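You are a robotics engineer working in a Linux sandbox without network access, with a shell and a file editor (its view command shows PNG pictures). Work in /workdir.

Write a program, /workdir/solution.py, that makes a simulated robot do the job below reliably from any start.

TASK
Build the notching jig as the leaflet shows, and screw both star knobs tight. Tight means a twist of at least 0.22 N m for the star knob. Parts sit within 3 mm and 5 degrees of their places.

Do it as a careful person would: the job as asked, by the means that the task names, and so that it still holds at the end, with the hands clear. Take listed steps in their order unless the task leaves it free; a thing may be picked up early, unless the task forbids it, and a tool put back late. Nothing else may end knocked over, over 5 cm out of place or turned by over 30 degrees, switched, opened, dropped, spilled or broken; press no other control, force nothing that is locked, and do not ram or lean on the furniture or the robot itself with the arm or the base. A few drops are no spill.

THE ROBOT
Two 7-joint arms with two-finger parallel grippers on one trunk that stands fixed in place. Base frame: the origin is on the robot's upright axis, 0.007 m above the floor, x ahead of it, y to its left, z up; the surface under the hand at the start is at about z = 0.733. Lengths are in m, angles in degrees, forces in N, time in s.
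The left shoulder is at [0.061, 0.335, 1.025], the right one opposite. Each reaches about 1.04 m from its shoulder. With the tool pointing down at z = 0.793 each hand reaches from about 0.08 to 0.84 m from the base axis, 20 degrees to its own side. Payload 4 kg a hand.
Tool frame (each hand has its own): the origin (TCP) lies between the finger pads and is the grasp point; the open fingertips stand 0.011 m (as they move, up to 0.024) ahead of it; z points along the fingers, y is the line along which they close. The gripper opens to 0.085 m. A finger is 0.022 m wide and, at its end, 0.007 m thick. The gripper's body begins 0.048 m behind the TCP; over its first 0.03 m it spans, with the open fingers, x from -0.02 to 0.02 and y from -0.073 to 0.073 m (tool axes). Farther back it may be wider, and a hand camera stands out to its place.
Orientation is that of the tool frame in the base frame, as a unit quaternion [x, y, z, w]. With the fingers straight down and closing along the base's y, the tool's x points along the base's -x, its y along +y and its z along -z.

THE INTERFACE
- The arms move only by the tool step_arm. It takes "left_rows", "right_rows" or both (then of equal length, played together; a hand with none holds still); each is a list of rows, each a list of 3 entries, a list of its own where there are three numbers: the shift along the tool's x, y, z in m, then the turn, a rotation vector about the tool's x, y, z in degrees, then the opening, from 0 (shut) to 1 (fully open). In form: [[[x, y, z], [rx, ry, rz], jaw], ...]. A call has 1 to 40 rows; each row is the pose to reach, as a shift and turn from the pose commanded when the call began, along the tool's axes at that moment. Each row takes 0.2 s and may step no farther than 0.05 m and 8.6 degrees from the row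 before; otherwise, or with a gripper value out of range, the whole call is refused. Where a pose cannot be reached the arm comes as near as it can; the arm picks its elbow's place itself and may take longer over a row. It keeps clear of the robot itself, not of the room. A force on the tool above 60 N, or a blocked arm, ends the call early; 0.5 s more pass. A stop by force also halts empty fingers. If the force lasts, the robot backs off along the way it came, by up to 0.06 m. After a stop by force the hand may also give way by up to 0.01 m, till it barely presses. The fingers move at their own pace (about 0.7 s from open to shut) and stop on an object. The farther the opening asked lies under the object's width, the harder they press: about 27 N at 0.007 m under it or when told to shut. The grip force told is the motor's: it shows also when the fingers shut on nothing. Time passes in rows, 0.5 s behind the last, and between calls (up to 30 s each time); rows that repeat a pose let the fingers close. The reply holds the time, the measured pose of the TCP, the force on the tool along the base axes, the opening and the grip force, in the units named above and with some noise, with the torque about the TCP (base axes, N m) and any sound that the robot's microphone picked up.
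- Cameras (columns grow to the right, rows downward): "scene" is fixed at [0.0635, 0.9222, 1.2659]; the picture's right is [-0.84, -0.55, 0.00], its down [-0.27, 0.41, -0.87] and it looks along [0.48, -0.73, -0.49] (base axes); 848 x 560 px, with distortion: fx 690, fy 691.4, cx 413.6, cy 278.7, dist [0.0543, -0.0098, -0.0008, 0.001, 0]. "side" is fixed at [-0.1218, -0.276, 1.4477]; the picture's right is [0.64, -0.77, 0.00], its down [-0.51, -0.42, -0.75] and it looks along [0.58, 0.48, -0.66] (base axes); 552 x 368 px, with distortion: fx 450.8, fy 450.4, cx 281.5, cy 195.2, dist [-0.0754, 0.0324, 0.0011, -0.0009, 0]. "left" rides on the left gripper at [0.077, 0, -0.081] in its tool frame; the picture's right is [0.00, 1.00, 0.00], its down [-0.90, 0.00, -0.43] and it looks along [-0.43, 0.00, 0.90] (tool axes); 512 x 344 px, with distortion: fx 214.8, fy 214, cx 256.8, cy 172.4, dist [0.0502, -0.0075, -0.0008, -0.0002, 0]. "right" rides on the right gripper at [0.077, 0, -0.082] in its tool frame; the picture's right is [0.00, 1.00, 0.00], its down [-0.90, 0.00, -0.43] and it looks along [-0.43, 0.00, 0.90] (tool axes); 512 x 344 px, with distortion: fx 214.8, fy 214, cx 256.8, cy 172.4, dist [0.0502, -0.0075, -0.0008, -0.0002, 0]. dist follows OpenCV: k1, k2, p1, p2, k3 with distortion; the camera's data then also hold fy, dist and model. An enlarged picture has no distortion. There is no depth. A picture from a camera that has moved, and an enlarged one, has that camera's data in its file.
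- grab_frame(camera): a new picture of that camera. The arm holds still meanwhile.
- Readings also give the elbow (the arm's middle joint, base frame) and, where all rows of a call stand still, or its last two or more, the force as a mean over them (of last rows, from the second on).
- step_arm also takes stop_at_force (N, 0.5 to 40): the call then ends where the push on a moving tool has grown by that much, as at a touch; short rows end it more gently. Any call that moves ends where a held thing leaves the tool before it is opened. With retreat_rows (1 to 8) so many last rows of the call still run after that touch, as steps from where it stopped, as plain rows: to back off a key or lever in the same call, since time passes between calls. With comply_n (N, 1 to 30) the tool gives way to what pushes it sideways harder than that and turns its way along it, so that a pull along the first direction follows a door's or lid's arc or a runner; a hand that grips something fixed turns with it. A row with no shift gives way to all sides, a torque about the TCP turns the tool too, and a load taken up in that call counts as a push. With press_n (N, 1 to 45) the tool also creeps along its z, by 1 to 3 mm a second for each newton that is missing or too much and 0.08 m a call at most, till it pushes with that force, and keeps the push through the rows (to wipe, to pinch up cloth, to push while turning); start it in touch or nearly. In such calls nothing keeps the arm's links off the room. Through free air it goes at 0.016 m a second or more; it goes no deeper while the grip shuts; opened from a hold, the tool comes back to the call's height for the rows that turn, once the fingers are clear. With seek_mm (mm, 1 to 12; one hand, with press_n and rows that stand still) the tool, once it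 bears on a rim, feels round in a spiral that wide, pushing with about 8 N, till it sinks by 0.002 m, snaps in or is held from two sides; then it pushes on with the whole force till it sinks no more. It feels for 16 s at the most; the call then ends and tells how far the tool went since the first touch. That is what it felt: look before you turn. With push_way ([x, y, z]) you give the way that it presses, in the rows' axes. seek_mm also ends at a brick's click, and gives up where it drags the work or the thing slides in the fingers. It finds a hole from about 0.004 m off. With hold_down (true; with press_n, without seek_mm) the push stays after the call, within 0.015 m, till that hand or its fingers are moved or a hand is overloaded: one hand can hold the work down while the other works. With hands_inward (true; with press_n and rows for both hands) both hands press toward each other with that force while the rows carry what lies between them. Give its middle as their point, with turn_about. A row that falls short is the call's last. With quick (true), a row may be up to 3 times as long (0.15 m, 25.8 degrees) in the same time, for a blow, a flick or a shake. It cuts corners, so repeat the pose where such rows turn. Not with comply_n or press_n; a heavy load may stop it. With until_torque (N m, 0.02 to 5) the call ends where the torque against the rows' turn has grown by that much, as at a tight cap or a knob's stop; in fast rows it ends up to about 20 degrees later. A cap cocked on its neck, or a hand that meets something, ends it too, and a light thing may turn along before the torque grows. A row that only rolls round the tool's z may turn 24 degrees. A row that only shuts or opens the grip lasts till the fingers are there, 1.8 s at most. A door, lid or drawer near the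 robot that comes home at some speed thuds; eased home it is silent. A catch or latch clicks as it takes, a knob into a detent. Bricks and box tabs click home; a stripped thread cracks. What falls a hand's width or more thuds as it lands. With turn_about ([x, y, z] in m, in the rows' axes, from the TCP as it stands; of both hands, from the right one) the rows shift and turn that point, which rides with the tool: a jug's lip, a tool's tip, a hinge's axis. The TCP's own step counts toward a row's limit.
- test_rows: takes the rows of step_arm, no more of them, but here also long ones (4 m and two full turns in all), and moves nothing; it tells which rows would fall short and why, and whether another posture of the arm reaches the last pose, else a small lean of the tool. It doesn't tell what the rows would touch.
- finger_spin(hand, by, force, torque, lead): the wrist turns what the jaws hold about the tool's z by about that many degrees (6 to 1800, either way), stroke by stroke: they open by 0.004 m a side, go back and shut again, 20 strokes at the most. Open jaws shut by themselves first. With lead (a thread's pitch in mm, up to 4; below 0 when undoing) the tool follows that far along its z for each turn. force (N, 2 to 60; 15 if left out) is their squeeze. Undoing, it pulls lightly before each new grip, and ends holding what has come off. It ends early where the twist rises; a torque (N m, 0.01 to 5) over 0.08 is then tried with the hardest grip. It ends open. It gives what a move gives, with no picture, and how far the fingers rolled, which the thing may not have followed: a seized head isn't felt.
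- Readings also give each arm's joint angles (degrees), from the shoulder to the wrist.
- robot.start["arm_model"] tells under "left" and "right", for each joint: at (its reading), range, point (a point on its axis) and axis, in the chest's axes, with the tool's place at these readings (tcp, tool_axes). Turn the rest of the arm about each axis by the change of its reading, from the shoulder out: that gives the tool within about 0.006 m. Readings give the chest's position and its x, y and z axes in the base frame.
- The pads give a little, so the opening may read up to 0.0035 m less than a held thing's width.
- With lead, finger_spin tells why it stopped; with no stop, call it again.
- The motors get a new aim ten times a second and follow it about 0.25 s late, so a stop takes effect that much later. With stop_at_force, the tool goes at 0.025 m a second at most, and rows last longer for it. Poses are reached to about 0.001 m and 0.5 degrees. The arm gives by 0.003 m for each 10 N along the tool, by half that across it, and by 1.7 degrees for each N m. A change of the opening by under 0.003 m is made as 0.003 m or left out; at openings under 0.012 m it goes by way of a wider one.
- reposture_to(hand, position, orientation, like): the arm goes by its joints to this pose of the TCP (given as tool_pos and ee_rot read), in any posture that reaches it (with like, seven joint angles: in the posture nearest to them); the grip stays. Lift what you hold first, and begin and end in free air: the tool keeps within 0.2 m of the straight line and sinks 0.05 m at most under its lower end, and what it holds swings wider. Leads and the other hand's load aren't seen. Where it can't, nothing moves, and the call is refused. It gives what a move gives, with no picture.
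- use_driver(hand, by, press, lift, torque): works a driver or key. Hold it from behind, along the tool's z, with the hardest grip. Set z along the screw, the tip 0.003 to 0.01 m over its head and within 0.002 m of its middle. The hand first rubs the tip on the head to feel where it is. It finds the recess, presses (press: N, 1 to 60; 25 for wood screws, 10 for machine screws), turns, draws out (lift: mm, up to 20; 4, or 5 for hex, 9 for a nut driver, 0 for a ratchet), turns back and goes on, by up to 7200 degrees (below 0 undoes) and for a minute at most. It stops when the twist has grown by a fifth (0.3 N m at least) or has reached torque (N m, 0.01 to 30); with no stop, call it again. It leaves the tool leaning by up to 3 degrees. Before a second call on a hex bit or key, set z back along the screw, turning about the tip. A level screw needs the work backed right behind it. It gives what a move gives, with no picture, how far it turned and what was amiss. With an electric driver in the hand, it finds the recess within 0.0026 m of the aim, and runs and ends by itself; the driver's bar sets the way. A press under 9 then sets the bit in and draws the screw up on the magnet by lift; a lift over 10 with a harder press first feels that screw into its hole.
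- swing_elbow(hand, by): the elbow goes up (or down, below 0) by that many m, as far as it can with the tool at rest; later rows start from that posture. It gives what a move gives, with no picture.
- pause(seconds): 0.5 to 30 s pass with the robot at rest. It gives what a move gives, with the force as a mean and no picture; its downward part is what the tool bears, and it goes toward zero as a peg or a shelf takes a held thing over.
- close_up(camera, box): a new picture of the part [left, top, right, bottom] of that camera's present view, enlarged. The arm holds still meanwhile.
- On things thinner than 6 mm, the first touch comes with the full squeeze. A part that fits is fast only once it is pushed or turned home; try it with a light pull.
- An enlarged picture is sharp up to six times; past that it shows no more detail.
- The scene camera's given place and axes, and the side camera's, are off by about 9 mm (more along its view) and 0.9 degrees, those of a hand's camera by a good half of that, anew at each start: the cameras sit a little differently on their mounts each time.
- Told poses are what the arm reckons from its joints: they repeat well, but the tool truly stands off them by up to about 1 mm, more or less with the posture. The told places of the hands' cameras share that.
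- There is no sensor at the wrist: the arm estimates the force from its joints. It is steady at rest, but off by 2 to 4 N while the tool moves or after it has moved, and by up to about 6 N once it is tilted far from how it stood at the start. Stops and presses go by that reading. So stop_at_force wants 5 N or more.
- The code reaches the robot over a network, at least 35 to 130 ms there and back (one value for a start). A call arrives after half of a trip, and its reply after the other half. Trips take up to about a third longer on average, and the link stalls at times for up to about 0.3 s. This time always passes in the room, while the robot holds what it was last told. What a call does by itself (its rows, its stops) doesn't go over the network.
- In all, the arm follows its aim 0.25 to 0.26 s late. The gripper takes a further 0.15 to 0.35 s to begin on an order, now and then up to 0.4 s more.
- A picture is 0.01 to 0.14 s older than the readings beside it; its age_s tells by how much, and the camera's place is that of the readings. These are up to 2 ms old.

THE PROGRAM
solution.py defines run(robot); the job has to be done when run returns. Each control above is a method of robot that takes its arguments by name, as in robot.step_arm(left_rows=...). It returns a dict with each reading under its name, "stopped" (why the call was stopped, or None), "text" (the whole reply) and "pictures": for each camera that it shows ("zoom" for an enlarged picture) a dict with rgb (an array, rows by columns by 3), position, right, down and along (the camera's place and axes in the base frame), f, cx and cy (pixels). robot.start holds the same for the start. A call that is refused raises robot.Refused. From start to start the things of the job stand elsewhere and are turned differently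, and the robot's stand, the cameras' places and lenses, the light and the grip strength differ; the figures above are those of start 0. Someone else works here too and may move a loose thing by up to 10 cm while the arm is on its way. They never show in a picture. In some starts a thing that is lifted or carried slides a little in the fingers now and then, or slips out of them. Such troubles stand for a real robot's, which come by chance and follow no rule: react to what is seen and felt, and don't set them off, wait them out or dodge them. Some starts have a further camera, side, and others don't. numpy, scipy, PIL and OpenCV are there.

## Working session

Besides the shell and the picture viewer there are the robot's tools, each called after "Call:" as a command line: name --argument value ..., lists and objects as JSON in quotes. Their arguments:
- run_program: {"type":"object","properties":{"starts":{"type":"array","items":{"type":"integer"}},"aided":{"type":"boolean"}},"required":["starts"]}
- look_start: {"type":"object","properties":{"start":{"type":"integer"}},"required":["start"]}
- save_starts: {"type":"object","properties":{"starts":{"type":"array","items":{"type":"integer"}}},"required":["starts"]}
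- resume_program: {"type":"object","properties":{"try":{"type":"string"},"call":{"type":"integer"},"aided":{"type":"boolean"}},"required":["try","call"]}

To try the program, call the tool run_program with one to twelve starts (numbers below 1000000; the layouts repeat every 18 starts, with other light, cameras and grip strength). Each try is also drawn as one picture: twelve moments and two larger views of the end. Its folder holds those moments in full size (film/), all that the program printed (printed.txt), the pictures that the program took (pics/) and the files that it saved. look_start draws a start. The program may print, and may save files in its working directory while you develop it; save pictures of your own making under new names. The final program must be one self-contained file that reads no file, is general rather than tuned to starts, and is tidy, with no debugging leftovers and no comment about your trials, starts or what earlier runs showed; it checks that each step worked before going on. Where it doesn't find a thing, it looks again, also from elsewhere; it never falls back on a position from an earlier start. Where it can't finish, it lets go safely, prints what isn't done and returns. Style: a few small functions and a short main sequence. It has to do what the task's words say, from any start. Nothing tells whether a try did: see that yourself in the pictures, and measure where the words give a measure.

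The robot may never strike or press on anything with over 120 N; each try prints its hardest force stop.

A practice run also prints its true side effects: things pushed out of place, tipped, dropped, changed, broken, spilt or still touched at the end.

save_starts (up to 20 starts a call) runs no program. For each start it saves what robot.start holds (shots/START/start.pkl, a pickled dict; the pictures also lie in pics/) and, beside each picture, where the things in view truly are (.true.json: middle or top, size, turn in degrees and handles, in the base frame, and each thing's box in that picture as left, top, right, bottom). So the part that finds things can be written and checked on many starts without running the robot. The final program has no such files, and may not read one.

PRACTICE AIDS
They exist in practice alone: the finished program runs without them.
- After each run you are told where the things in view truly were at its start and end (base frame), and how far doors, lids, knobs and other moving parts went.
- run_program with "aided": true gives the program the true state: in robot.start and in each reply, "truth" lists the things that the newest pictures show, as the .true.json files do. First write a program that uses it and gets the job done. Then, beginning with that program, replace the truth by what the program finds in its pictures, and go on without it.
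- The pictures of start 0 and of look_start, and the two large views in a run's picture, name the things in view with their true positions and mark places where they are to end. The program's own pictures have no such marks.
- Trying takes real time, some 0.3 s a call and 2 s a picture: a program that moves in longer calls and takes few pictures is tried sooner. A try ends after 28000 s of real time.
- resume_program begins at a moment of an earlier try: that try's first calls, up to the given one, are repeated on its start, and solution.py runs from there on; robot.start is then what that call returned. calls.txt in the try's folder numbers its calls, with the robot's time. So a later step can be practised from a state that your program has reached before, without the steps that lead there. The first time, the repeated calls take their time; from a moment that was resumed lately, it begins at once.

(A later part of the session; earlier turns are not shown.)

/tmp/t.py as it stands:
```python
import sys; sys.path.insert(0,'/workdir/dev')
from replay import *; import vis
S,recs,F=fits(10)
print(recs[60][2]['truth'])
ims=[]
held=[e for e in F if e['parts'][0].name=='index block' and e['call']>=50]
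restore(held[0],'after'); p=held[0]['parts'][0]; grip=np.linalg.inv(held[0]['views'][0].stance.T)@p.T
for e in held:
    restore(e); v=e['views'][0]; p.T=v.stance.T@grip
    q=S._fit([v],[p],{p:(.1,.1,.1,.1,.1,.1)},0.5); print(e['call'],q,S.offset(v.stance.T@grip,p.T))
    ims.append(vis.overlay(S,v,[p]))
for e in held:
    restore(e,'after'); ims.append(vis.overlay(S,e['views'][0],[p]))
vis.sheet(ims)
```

View /workdir/runs/019_start0/film.png

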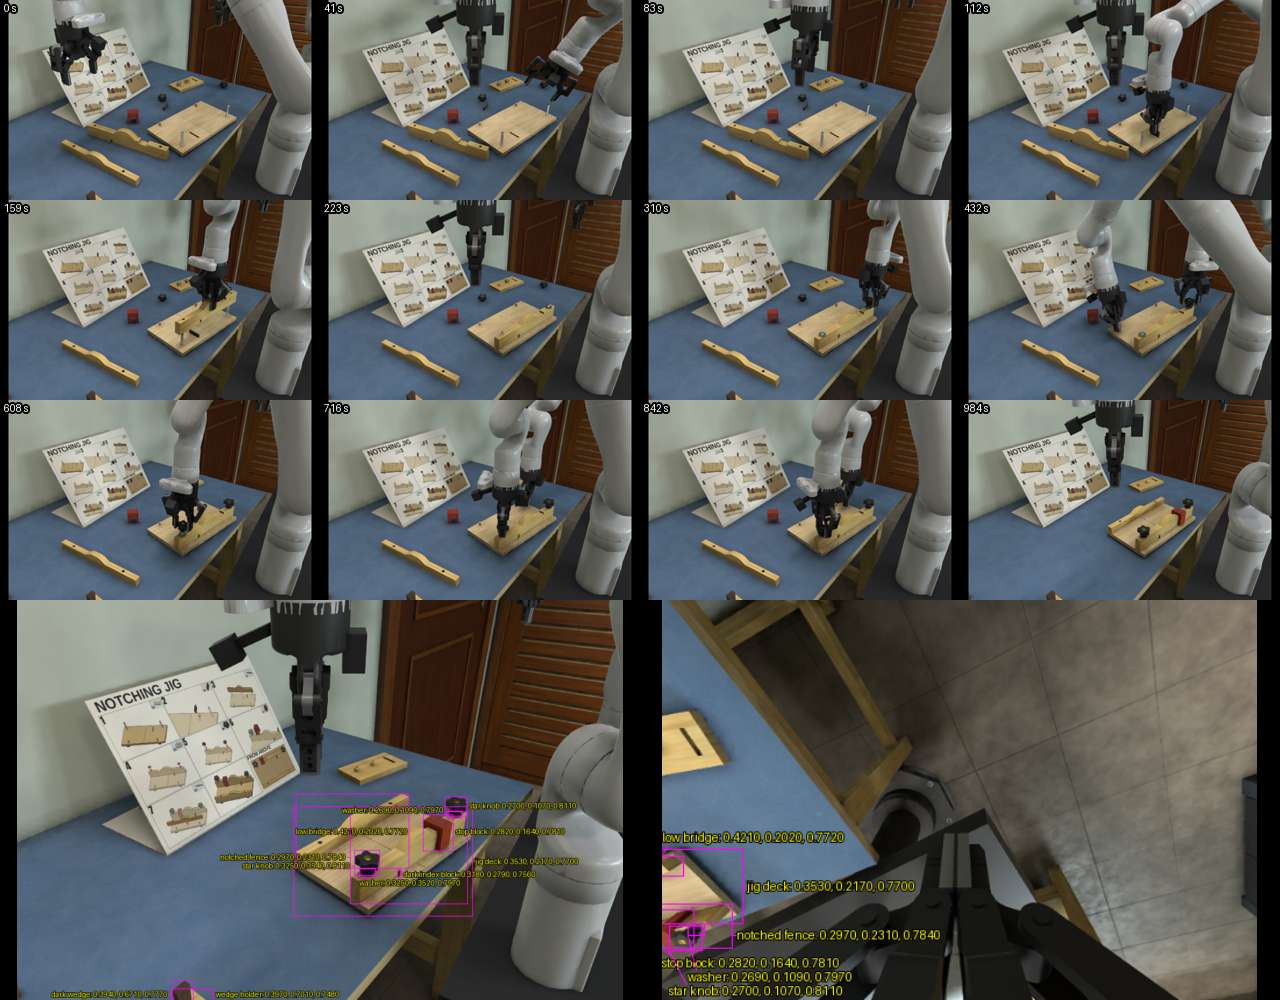

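```bash
cd /workdir && ls dev dev/src && wc -l dev/src/*.py && cat dev/build.sh && cat dev/src/a_geometry.py dev/src/b_shapes.py
```

```text
dev:
build.sh
colors.py
dims.py
dims2.py
dims3.py
ed.py
lg.sh
lib0.py
lib1.py
plans.py
replay.py
sheet.py
show.py
src
state.py
survey.py
tail_aided.py
tail_log.py
tail_state.py
tail_x.py
v1fit.pkl
views0.pkl
views1.pkl
vis.py

dev/src:
a_geometry.py
b_shapes.py
c_fit.py
d_hand.py
f_job.py
  144 dev/src/a_geometry.py
   90 dev/src/b_shapes.py
  179 dev/src/c_fit.py
  174 dev/src/d_hand.py
  376 dev/src/f_job.py
  963 total
#!/bin/bash
cd /workdir; cat dev/src/*.py > solution.py; for t in "$@"; do cat dev/tail_$t.py >> solution.py; done; python3 -m py_compile solution.py && rm -rf __pycache__
"""Builds the notching jig in the leaflet's order and tightens its star knobs.

The parts are found by their outlines on the blue table and measured by fitting their edges in
the hand cameras' pictures. Poses are 4 x 4 matrices in the base frame; all lengths are in mm.
"""
import itertools
from collections import namedtuple
from functools import lru_cache
from operator import itemgetter

import cv2
import numpy as np
from numpy.linalg import inv, norm
from scipy.spatial import ConvexHull
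from scipy.spatial.distance import cdist
from scipy.spatial.transform import Rotation

UP = np.array([0.0, 0.0, 1.0])
FIRST = itemgetter(0)
TABLE_COLOUR = np.array([72.0, 92.0, 112.0])
LYING = (10, 10, 0.1, 0.05, 0.05, 10)  # leeway of a thing that stands on a level top
LEANS = range(-40, 41, 10)  # degrees by which a hand may lean on a part
CARRY_HEIGHT = 108  # above the table
LEAD = 1.25  # of the studs' thread
STROKE = 144  # degrees that a knob is turned with one grip
TWIST = 0.4  # N m, with a margin for the error of the arm's estimate


class Trouble(Exception):
    """A step did not work out."""


# ---------------------------------------------------------------- poses

def pose(shift=(0, 0, 0), turn=(0, 0, 0)):
    """The pose with this shift and this rotation vector (degrees)."""
    T = np.eye(4)
    T[:3, :3] = cv2.Rodrigues(np.radians(np.array(turn, float)))[0]
    T[:3, 3] = shift
    return T


def at(x=0, y=0, z=0, yaw=0):
    return pose((x, y, z), (0, 0, yaw))


def offset(A, B):
    """Shift and rotation vector that lead from A to B, along A's axes."""
    T = inv(A) @ B
    return np.r_[T[:3, 3], Rotation.from_matrix(T[:3, :3]).as_rotvec(degrees=True)]


def apply(T, points):
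    return np.asarray(points, float) @ T[:3, :3].T + T[:3, 3]


def wrap(angle, period=360):
    return (angle + period / 2) % period - period / 2


def bearing(v):
    return np.degrees(np.arctan2(v[1], v[0]))


def unit(v):
    return v / np.maximum(norm(v, axis=-1, keepdims=True), 1e-9)


# ---------------------------------------------------------------- shapes

class Shape:
    """Convex solids, with points and tangents along the edges that show in a picture."""

    def __init__(self):
        self.solids, self.corners, self.posts = [], [], []
        self.edges = np.zeros((0, 6))

    def solid(self, corners):
        self.corners.append(np.array(list(corners), float))
        self.solids.append(np.unique(ConvexHull(self.corners[-1]).equations.round(5), axis=0))
        return self

    def line(self, *points):
        for a, b in zip(np.array(points, float), np.array(points[1:], float)):
            n = int(norm(b - a) / 0.713) + 1
            along = a + np.outer((np.arange(n) + 0.5) / n, b - a)
            self.edges = np.r_[self.edges, np.c_[along, np.tile(unit(b - a), (n, 1))]]
        return self

    def loop(self, *points):
        return self.line(*points, points[0])

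    def ring(self, x, y, z, r):
        return self.loop(*circle(x, y, z, r, 48))

    def post(self, x, y, z0, z1, r):
        self.posts.append((x, y, z0, z1, r))
        return self.solid(np.r_[circle(x, y, z0, r, 10), circle(x, y, z1, r, 10)])

    def block(self, xs, ys, zs):
        return self.solid(itertools.product(xs, ys, zs))

    def profile(self, outline, width):
        """The edges of an outline in x and z that is drawn out along y."""
        for y in (-width / 2, width / 2):
            self.loop(*[(x, y, z) for x, z in outline])
        ways = unit(np.roll(outline, -1, axis=0) - np.array(outline, float))
        for (x, z), before, after in zip(outline, np.roll(ways, 1, axis=0), ways):
            if before @ after < 0.87:
                self.line((x, -width / 2, z), (x, width / 2, z))
        return self

    def edges_from(self, eye):
        """All edges, with the flanks of the posts as this eye sees them."""
        edges = [self.edges]
        for x, y, z0, z1, r in self.posts:
            way = eye[:2] - (x, y)
            spread = np.arccos(min(1, r / norm(way)))
            for a in np.radians(bearing(way)) + np.array([-spread, spread]):
                edges.append([(x + r * np.cos(a), y + r * np.sin(a), z, 0, 0, 1)
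                              for z in np.linspace(z0, z1, int((z1 - z0) / 0.713) + 1)])
        return np.vstack(edges)

    def hides(self, points, eye):
        """Which points cannot be seen from the eye (all in the shape's own frame)."""
        hidden = np.zeros(len(points), bool)
        rays = unit(eye - points)
        for planes in self.solids:
            rate = rays @ planes[:, :3].T + 1e-9
            meets = -(points @ planes[:, :3].T + planes[:, 3]) / rate
            enters = np.where(rate < 0, meets, 0).max(axis=1).clip(0)
            hidden |= np.where(rate > 0, meets, np.inf).min(axis=1) - enters > 0.7
        return hidden

    def distance(self, points):
        """About how far each point lies outside the shape."""
        return np.min([(points @ s[:, :3].T + s[:, 3]).max(axis=1) for s in self.solids], axis=0)


def circle(x, y, z, r, n):
    a = np.arange(n) * 2 * np.pi / n
    return np.c_[x + r * np.cos(a), y + r * np.sin(a), np.full(n, z)]


def slab(length, width, z0, z1):
    x, y = length / 2, width / 2
    return Shape().profile([(-x, z0), (x, z0), (x, z1), (-x, z1)], width).block((-x, x), (-y, y), (z0, z1))


def hump(half, foot, top):
    side = [(half, foot), (22, foot + 0.8 * (top - foot)), (10, top)]
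    return side + [(-x, z) for x, z in side[::-1]]


def deck_shape():
    shape = slab(300, 170, 8, 20).loop((48.7, 27.5, 20), (55.3, 27.5, 20), (55.3, 68.5, 20), (48.7, 68.5, 20))
    for side in (-1, 1):
        shape.line((0.45 * side, -85, 20), (0.45 * side, 85, 20))
        shape.post(125 * side, 58, 20, 71.5, 4).ring(125 * side, 58, 73.2, 3)
        shape.post(100 * side, -70, 20, 32.8, 4).ring(100 * side, -70, 20, 4).ring(100 * side, -70, 32.8, 4)
    return shape


def index_shape():
    return slab(40, 6, 1, 17).line((19, -2, 18), (19, 2, 18)).line((-19, -2, 18), (-19, 2, 18))


def fence_shape():
    top, ys = hump(41, 42, 62), (-10, 10)
    outline = [(-150, 0), (48, 0), (48, 12.6), (56, 12.6), (56, 0), (150, 0), (150, 42), *top,
               (-52.5, 42), (-52.5, 34), (-83.5, 34), (-83.5, 42), (-150, 42)]
    shape = Shape().profile(outline, 20).ring(-125, 0, 42, 4.5).ring(125, 0, 42, 4.5)
    shape.block((-150, -83.5), ys, (0, 42)).block((-84, -52), ys, (0, 34)).block((-52.5, 150), ys, (0, 42))
    return shape.solid((x, y, z) for x, z in top for y in ys)


def bridge_shape():
    top, ys = hump(40, 24, 38), (-9, 9)
    shape = Shape().profile([(-150, 0), (150, 0), (150, 24), *top, (-150, 24)], 18)
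    shape.ring(-100, 0, 24, 4.25).ring(100, 0, 24, 4.25).block((-150, 150), ys, (0, 24))
    return shape.solid((x, y, z) for x, z in top for y in ys)


def stop_shape():
    side, ys = [(10.4, 30.2), (10.4, 0.3), (20.2, 0.3), (20.2, 47.7)], (-14.7, 14.7)
    shape = Shape().profile(side + [(-x, z) for x, z in side[::-1]], 29.4).block((-20.2, 20.2), ys, (30.2, 47.7))
    return shape.block((-20.2, -10.4), ys, (0.3, 47.7)).block((10.4, 20.2), ys, (0.3, 47.7))


def washer_shape():
    return Shape().post(0, 0, 0, 3, 12).ring(0, 0, 0, 12).ring(0, 0, 3, 12).ring(0, 0, 3, 4.3)


def knob_shape():
    shape = Shape().post(0, 0, 0, 13, 9.1).ring(0, 0, 0, 9.1).ring(0, 0, 25.4, 6)
    rims = [circle(0, 0, z, 17 + 2.85 * np.cos(np.arange(50) * np.pi / 5), 50) for z in (13.2, 24.7)]
    for lobe in range(0, 50, 10):
        shape.solid(rim[(lobe + k) % 50] for rim in rims for k in (-5, -1, 0, 1, 5, 25))
    return shape.loop(*rims[0]).loop(*rims[1])


def holder_shape():
    shape = slab(160, 80, 0, 14).loop((51, -21, 14), (59, -21, 14), (59, 21, 14), (51, 21, 14))
    return shape.post(-52, 0, 14, 24, 8).post(2, 0, 14, 24, 8)


def leaflet_shape():
    """The leaflet's stand, leaning back along y from the middle of its foot."""
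    return Shape().solid((x, y, z) for x in (-212, 212) for y, z in ((0, 0), (193, 0), (140, 268)))


def fingertips(opening):
    """How far the fingertips stand ahead of the TCP."""
    return np.sqrt(57.15 ** 2 - (opening / 2 - 6) ** 2) - 33.15


def gripper_shape(opening):
    shape, y, z = Shape(), opening / 2, fingertips(opening)
    for side in (-1, 1):
        shape.block((-11.5, 11.5), (side * (y - 0.5), side * (y + 8.5)), (z - 40, z + 0.3))
        shape.solid((x, side * (y + out), z - back) for x in (-9, 9) for out, back in ((5, 2), (15, 12), (18, 45), (5, 45)))
        knuckle = [(y - 1, z - 39), (y + 22, z - 39), (y + 34, z - 52), (73, -66), (50, -90), (5, -90)]
        shape.solid((x, side * out, along) for x in (-21, 21) for out, along in knuckle)
    return shape.block((-24, 24), (-40, 40), (-90, -47))


@lru_cache
def hand_points(opening):
    """Points all over a hand, its camera and its wrist, to judge the room that it needs."""
    shape = gripper_shape(opening).block((55, 110), (-24, 24), (-115, -66)).block((-70, 100), (-48, 48), (-310, -100))
    spans = [np.linspace(a, b, 5) for corners in shape.corners for a, b in itertools.combinations(corners, 2)]
    return np.unique(np.vstack(spans).round(2), axis=0)
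```

```bash
cd /workdir && cat dev/src/c_fit.py dev/src/d_hand.py
```

```text
# ---------------------------------------------------------------- measuring by edges

class Body:
    """Something whose pose T can be fitted: a part, a hand's stance, or a camera on its hand.
    A body that is attached to a carrier moves with it."""

    def __init__(self, T, shape=None, name=""):
        self.local, self.carrier, self.shape, self.name = T, None, shape, name

    @property
    def T(self):
        return self.carrier.T @ self.local if self.carrier else self.local

    @T.setter
    def T(self, T):
        self.local = inv(self.carrier.T) @ T if self.carrier else T

    def attach(self, carrier):
        T, self.carrier = self.T, carrier
        self.T = T

    def hides(self, points, eye):
        back = inv(self.T)
        return self.shape.hides(apply(back, points), apply(back, eye))


class View:
    """A hand camera's picture. The hand's stance carries the fingers' shape."""

    def __init__(self, picture, stance, mount):
        self.stance, self.mount = stance, mount
        self.f, self.middle = picture["f"], np.array([picture["cx"], picture["cy"]])
        self.rgb = balanced(picture["rgb"].astype(np.float32))

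    @property
    def camera(self):
        return self.stance.T @ self.mount.T

    def project(self, points):
        p = apply(inv(self.camera), points)
        return self.middle + self.f * p[..., :2] / np.maximum(p[..., 2:], 1)

    def shows(self, points, others=(), rim=4):
        """Which points lie in the picture, hidden by neither the fingers nor the others."""
        px = self.project(points)
        seen = np.all((px > rim) & (px < np.array(self.rgb.shape[1::-1]) - 1 - rim), axis=1)
        for body in (self.stance, *others):
            seen[seen] = ~body.hides(points[seen], self.camera[:3, 3])
        return seen


def blueness(rgb):
    return (rgb[..., 2] - rgb[..., 0]) / (rgb[..., 2] + rgb[..., 0] + 6)


def balanced(rgb):
    """The picture without its colour cast, as judged by the table."""
    table = (blueness(cv2.blur(rgb, (5, 5))) > 0.09) & (rgb[..., 2] > 45)
    if table.mean() < 0.03:
        return rgb
    gain = TABLE_COLOUR / np.median(rgb[table], axis=0)
    return rgb * (gain / gain[1]).astype(np.float32)


def like_table(rgb):
    return np.clip((blueness(rgb) - 0.08) / 0.07, 0, 1)


def sample(image, px):
    px = px.astype(np.float32)
    return cv2.remap(image, px[..., 0], px[..., 1], cv2.INTER_LINEAR, borderMode=cv2.BORDER_REPLICATE)


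class Edges:
    """The visible edge points of a part in a view, and the contrast found across each of them."""

    def __init__(self, view, part, scene, reach):
        self.view, self.part = view, part
        eye = view.camera[:3, 3]
        edges = part.shape.edges_from(apply(inv(part.T), eye))
        edges = edges[view.shows(apply(part.T, edges[:, :3]))]
        edges = edges[::len(edges) // 500 + 1]
        edges = edges[view.shows(apply(part.T, edges[:, :3]), {part, *scene})]
        self.points = edges[:, :3]
        if len(edges) == 0:
            return
        world, tangents = apply(part.T, self.points), edges[:, 3:] @ part.T[:3, :3].T
        self.px = view.project(world)
        along = unit(view.project(world + 0.1 * tangents) - self.px)
        self.normals = along[:, ::-1] * (1, -1)
        self.scale = view.f / apply(inv(view.camera), world)[:, 2]
        span = np.ceil(reach * np.median(self.scale)) + 4
        self.steps = np.arange(-span, span + 0.1, 0.5)
        across = self.px[:, None] + self.steps[:, None] * self.normals[:, None]
        colours = np.mean([sample(view.rgb, across + k * along[:, None]) for k in (-1.5, -0.5, 0.5, 1.5)], axis=0)
        colours = cv2.GaussianBlur(colours, (9, 1), 1.4)
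        self.slope = norm(np.gradient(colours, 0.5, axis=1), axis=2)
        contrast = self.slope / (norm(colours, axis=2) + 40)
        peaks = (self.slope >= np.roll(self.slope, 1, 1)) & (self.slope > np.roll(self.slope, -1, 1))
        peaks[:, :2] = peaks[:, -2:] = False
        self.merit = peaks * contrast ** 2 / (contrast ** 2 + 0.04 ** 2) * self.plausible(world, colours, scene)

    def plausible(self, world, colours, scene):
        """Favours steps that have the table on just the side where the model has it."""
        eye = self.view.camera[:3, 3]
        aside = self.normals @ self.view.camera[:3, :2].T * np.maximum(0.8, 1.2 / self.scale)[:, None]
        table = like_table(colours)
        merit = 1.0
        for sign in (-1, 1):
            behind = eye + 1.5 * (world + sign * aside - eye)
            covered = np.any([body.hides(behind, eye) for body in {self.part, *scene}], axis=0)
            seen = table[:, np.clip(np.arange(len(self.steps)) + sign * 5, 0, len(self.steps) - 1)]
            merit = merit * np.where(covered[:, None], 1 - 0.7 * seen, 0.4 + 0.6 * seen)
        return merit

    def match(self, reach):
        """For each point: how many pixels off the best step near it lies, and its merit."""
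        now = ((self.view.project(apply(self.part.T, self.points)) - self.px) * self.normals).sum(axis=1)
        spread = np.maximum(reach * self.scale, 1.5)[:, None]
        rows = np.arange(len(now))
        k = np.argmax(self.merit * np.exp(-((self.steps - now[:, None]) / spread) ** 2), axis=1)
        k = k.clip(1, len(self.steps) - 2)
        a, b, c = (self.slope[rows, k + i] for i in (-1, 0, 1))
        fine = (0.25 * (a - c) / np.minimum(a - 2 * b + c, -1e-6)).clip(-0.5, 0.5)
        return self.steps[k] + fine - now, self.merit[rows, k]

    def rates(self, free):
        """How the points move across their edges, in pixels, as each free body shifts and turns."""
        camera, world = self.view.camera, apply(self.part.T, self.points)
        p = apply(inv(camera), world)
        pull = np.c_[self.normals, -(self.normals * p[:, :2]).sum(axis=1) / p[:, 2]]
        pull = pull @ camera[:3, :3].T * (self.view.f / p[:, 2:])
        frames = {self.part: (self.part.T, 1), self.view.stance: (self.view.stance.T, -1), self.view.mount: (camera, -1)}
        J = np.zeros((len(p), len(free), 6))
        for i, body in enumerate(free):
            if body in frames:
                T, sign = frames[body]
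                own = sign * pull @ T[:3, :3]
                J[:, i] = np.c_[own, np.radians(np.cross(apply(inv(T), world), own))]
        return J.reshape(len(p), -1)


def fit(views, parts, free, reach, scene=()):
    """Moves the free bodies ({body: leeway in its six ways}) till the parts' edges lie on those
    in the pictures, looking `reach` mm to each side. Returns how well they agree then."""
    before = {body: body.T for body in free}
    stiffness = 1 / np.concatenate([np.array(v, float) for v in free.values()]) ** 2
    while True:
        found = [Edges(view, part, (*parts, *scene), 1.5 * reach) for view in views for part in parts]
        found = [edges for edges in found if len(edges.points)]
        for _ in range(8):
            H = np.diag(stiffness)
            g = stiffness * np.concatenate([offset(body.T, before[body]) for body in free])
            for edges in found:
                miss, merit = edges.match(reach)
                weight = merit / (1 + (miss / np.maximum(reach * edges.scale, 1)) ** 2) ** 2
                weight /= np.maximum(reach * edges.scale / 2, 1.2) ** 2
                J = edges.rates(free)
                H, g = H + J.T @ (J * weight[:, None]), g + J.T @ (weight * miss)
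            for body, step in zip(free, np.linalg.solve(H, g).reshape(-1, 6)):
                body.T = body.T @ pose(step[:3], step[3:])
            reach *= 0.85
        if reach < 0.3:
            return agreement(views, parts, scene)


def agreement(views, parts, scene=()):
    """The share of edge points that lie on edges in the pictures, for the worst way of shifting."""
    met, counted = np.zeros(3), np.full(3, 2.0)
    for view, part in itertools.product(views, parts):
        edges = Edges(view, part, (*parts, *scene), 0.5)
        if len(edges.points):
            miss, merit = edges.match(0.3)
            weights = abs(unit(edges.rates([part])[:, :3]))
            met += ((abs(miss) < np.maximum(1, 0.3 * edges.scale)) & (merit > 0.15)) @ weights
            counted += weights.sum(axis=0)
    return (met / counted)[:2].min()


# ---------------------------------------------------------------- hands

DOWN = pose(turn=(0, 180, 0))


def upright(place, yaw, lean=(0, 0, 0)):
    """A tool pose that points down, turned by yaw and then leant by a level rotation vector."""
    return pose(place, lean) @ at(yaw=yaw) @ DOWN


def yaw_and_lean(T):
    lean = unit(np.cross(-UP, T[:3, 2])) * np.degrees(np.arccos(np.clip(-T[2, 2], -1, 1)))
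    return bearing((pose(turn=-lean) @ T @ DOWN)[:, 0]), lean


def camera_pose(picture):
    axes = Rotation.from_matrix(np.c_[picture["right"], picture["down"], picture["along"]])
    return pose(1000 * np.array(picture["position"]), axes.as_rotvec(degrees=True))


class Hand:
    """One arm with its gripper and its camera. T is the tool's measured pose."""

    def __init__(self, robot, side):
        self.robot, self.side, self.opening, self.load = robot, side, 85, None
        self.sign = 1 if side == "left" else -1
        self.note(robot.start)
        model = robot.start["arm_model"][side]
        joints = 1000 * np.array([*model["point"][1::2], model["tcp"]])
        self.shoulder = 1000 * np.array(robot.start["chest position"]) + joints[0]
        self.upper_arm, self.forearm, self.length = norm(np.diff(joints, axis=0), axis=1)
        self.lens = robot.start["pictures"][side]
        self.told_mount = inv(self.T) @ camera_pose(self.lens)
        self.mount = Body(self.told_mount)
        self.rest = upright((330, 500 * self.sign, 1060), 180 + 30 * self.sign)

    def note(self, reply):
        self.reply = reply
        turn = Rotation.from_quat(self.reading("ee_rot")).as_rotvec(degrees=True)
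        self.T = pose(1000 * self.reading("tool_pos"), turn)
        return reply["stopped"]

    def reading(self, name):
        return np.array(self.reply[f"{self.side}_{name}"])

    @property
    def width(self):
        return 1000 * float(self.reading("gripper_width"))

    @property
    def gripping(self):
        return self.opening == 0 and self.width > 3

    def joints(self, T):
        """Where elbow and wrist are for this tool pose, with the elbow up."""
        wrist = T[:3, 3] - self.length * T[:3, 2]
        far, way = norm(wrist - self.shoulder), unit(wrist - self.shoulder)
        along = np.clip((self.forearm ** 2 - self.upper_arm ** 2 + far ** 2) / (2 * far * self.forearm), -1, 1)
        return wrist - self.forearm * (along * way - np.sqrt(1 - along ** 2) * unit(UP - way * way[2])), wrist

    def links(self, T):
        elbow, wrist = self.joints(T)
        return np.r_[np.linspace(elbow, wrist, 8), np.linspace(wrist, apply(T, (0, 0, -90)), 8)]

    def posture(self, T):
        """The arm's stretch (1 is straight), the wrist's bend and its roll."""
        elbow, wrist = self.joints(T)
        forearm = unit(wrist - elbow) @ T[:3, :3]
        return norm(wrist - self.shoulder) / (self.upper_arm + self.forearm), np.degrees(np.arccos(forearm[2])), bearing(forearm)

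    def strain(self, T):
        """How awkward a pose is for this arm; infinite where it is out of reach."""
        stretch, bend, roll = self.posture(T)
        if not (0.345 < stretch < 0.985 and 12 < bend < 110):
            return np.inf
        return (30 * max(stretch - 0.93, 0.42 - stretch, 0) + max(30 - bend, 0) / 10
                + abs(roll) / 400 + max(abs(roll) - 150, 0) / 8)

    def play(self, poses, start=None, **options):
        """One call through these poses; tells why it was stopped, if it was."""
        steps = [offset(self.T if start is None else start, T) for T in poses]
        rows = [[(step[:3] / 1000).tolist(), step[3:].tolist(), float(self.opening) / 85] for step in steps]
        return self.note(self.robot.step_arm(**{f"{self.side}_rows": rows}, **options))

    def route(self, goal, detour=0, pace=30):
        """Poses on the way to the goal, turning the way that the wrist allows. With a detour the
        turn is made that much nearer to the robot."""
        (yaw, lean), (goal_yaw, goal_lean) = yaw_and_lean(self.T), yaw_and_lean(goal)
        wrist = -self.sign * self.reading("joint angles")[6]
        roll = self.posture(goal)[2] - wrist - wrap(self.posture(self.T)[2] - wrist)
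        turn = roll + wrap(goal_yaw - yaw - roll)
        stops = [np.r_[self.T[:3, 3], yaw, lean], np.r_[goal[:3, 3], yaw + turn, goal_lean]]
        if detour:
            middle = (stops[0][:3] + stops[1][:3]) / 2
            middle += detour * unit((self.shoulder - middle) * (1, 1, 0))
            stops[1:1] = [np.r_[middle, stop[3:]] for stop in stops]
        poses = []
        for a, b in zip(stops, stops[1:]):
            rows = int(max(norm((b - a)[:3]) / pace, norm((b - a)[3:]) / 7)) + 1
            poses += [upright(v[:3], v[3], v[4:]) for v in np.linspace(a, b, rows + 1)[1:]]
        return poses

    def follow(self, poses):
        poses, start = [*poses, poses[-1], poses[-1]], self.T
        for k in range(0, len(poses), 16):
            stopped = self.play(poses[k:k + 16], start)
            start = poses[k:k + 16][-1]
            miss = offset(self.T, start)
            if stopped or norm(miss[:3]) > 15 or norm(miss[3:]) > 6:
                raise Trouble(f"the {self.side} hand's move ended early ({stopped or 'out of reach'})")

    def move(self, goal, pace=30):
        self.follow(self.route(goal, pace=pace))

    def settle(self, goal, within=0.3):
        """Small corrections, till the tool stands right over the goal."""
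        for attempt in range(10):
            aside, turned = norm(goal[:2, 3] - self.T[:2, 3]), abs(offset(self.T, goal)[3:]).max()
            if max(aside, turned, abs(goal[2, 3] - self.T[2, 3]) / 3) < within * (1 + attempt / 10):
                return
            self.move(goal)

    def lower(self, by, step=1.5, force=8):
        """Straight down, stopping at a touch. Returns how far the tool stayed short."""
        floor = self.T[2, 3] - by
        depths = np.linspace(0, by, min(int(by / step), 37) + 2)[1:]
        self.play([at(z=-depth) @ self.T for depth in (*depths, by)], stop_at_force=force)
        return self.T[2, 3] - floor

    def rise(self, by):
        """Straight up, gently at first."""
        heights = by * np.linspace(0, 1, int(np.sqrt(by)) + 2)[1:] ** 2
        self.follow([at(z=height) @ self.T for height in heights])

    def press(self, **options):
        self.play([self.T] * 6, push_way=(-UP @ self.T[:3, :3]).tolist(), **options)

    def twist(self, about, by, pace=8, **options):
        """Turns clockwise round an upright thread, sinking as the thread does."""
        axis = at(*about[:3, 3])
        angles = [*np.linspace(0, by, int(abs(by) / pace) + 2)[1:], by]
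        return self.play([axis @ at(z=-a * LEAD / 360, yaw=-a) @ inv(axis) @ self.T for a in angles], **options)

    def straighten(self):
        """To the resting pose, with the elbow up."""
        like = [-self.sign * bearing(self.rest[:3, 3] - self.shoulder), 0, 0, 105, 0, 75, 0]
        if abs(self.reading("joint angles") - like).max() > 25 or norm(offset(self.T, self.rest)[:3]) > 20:
            self.note(self.robot.reposture_to(hand=self.side, position=(self.rest[:3, 3] / 1000).tolist(), like=like,
                                              orientation=Rotation.from_matrix(self.rest[:3, :3]).as_quat().tolist()))

    def jaws(self, opening):
        self.opening = opening
        self.play([self.T] * 3)

    def look(self, *regions):
        """One enlarged picture of each region (some points, or None for all there is to see)."""
        pictures = [self.robot.close_up(camera=self.side, box=self.box(region))["pictures"]["zoom"] for region in regions]
        self.T = camera_pose(pictures[-1]) @ inv(self.told_mount)
        stance = Body(self.T, gripper_shape(self.width))
        return [View(picture, stance, self.mount) for picture in pictures]

    def box(self, region):
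        size = np.array(self.lens["rgb"].shape[1::-1])
        if region is None:
            return [0, 0, *size.tolist()]
        p = apply(inv(self.T @ self.mount.T), region)
        rays = (p[:, :2] / np.maximum(p[:, 2:], 1)).clip(-2, 2)
        rays *= 1 + self.lens["dist"][0] * (rays ** 2).sum(axis=1, keepdims=True)
        px = (rays * self.lens["f"] + (self.lens["cx"], self.lens["cy"])).clip(0, size)
        half = size * np.clip(((np.ptp(px, axis=0) + 16) / size).max(), 1 / 6, 1) / 2
        middle = np.clip((px.min(axis=0) + px.max(axis=0)) / 2, half, size - half)
        return [int(v) for v in (*(middle - half), *(middle + half))]
```

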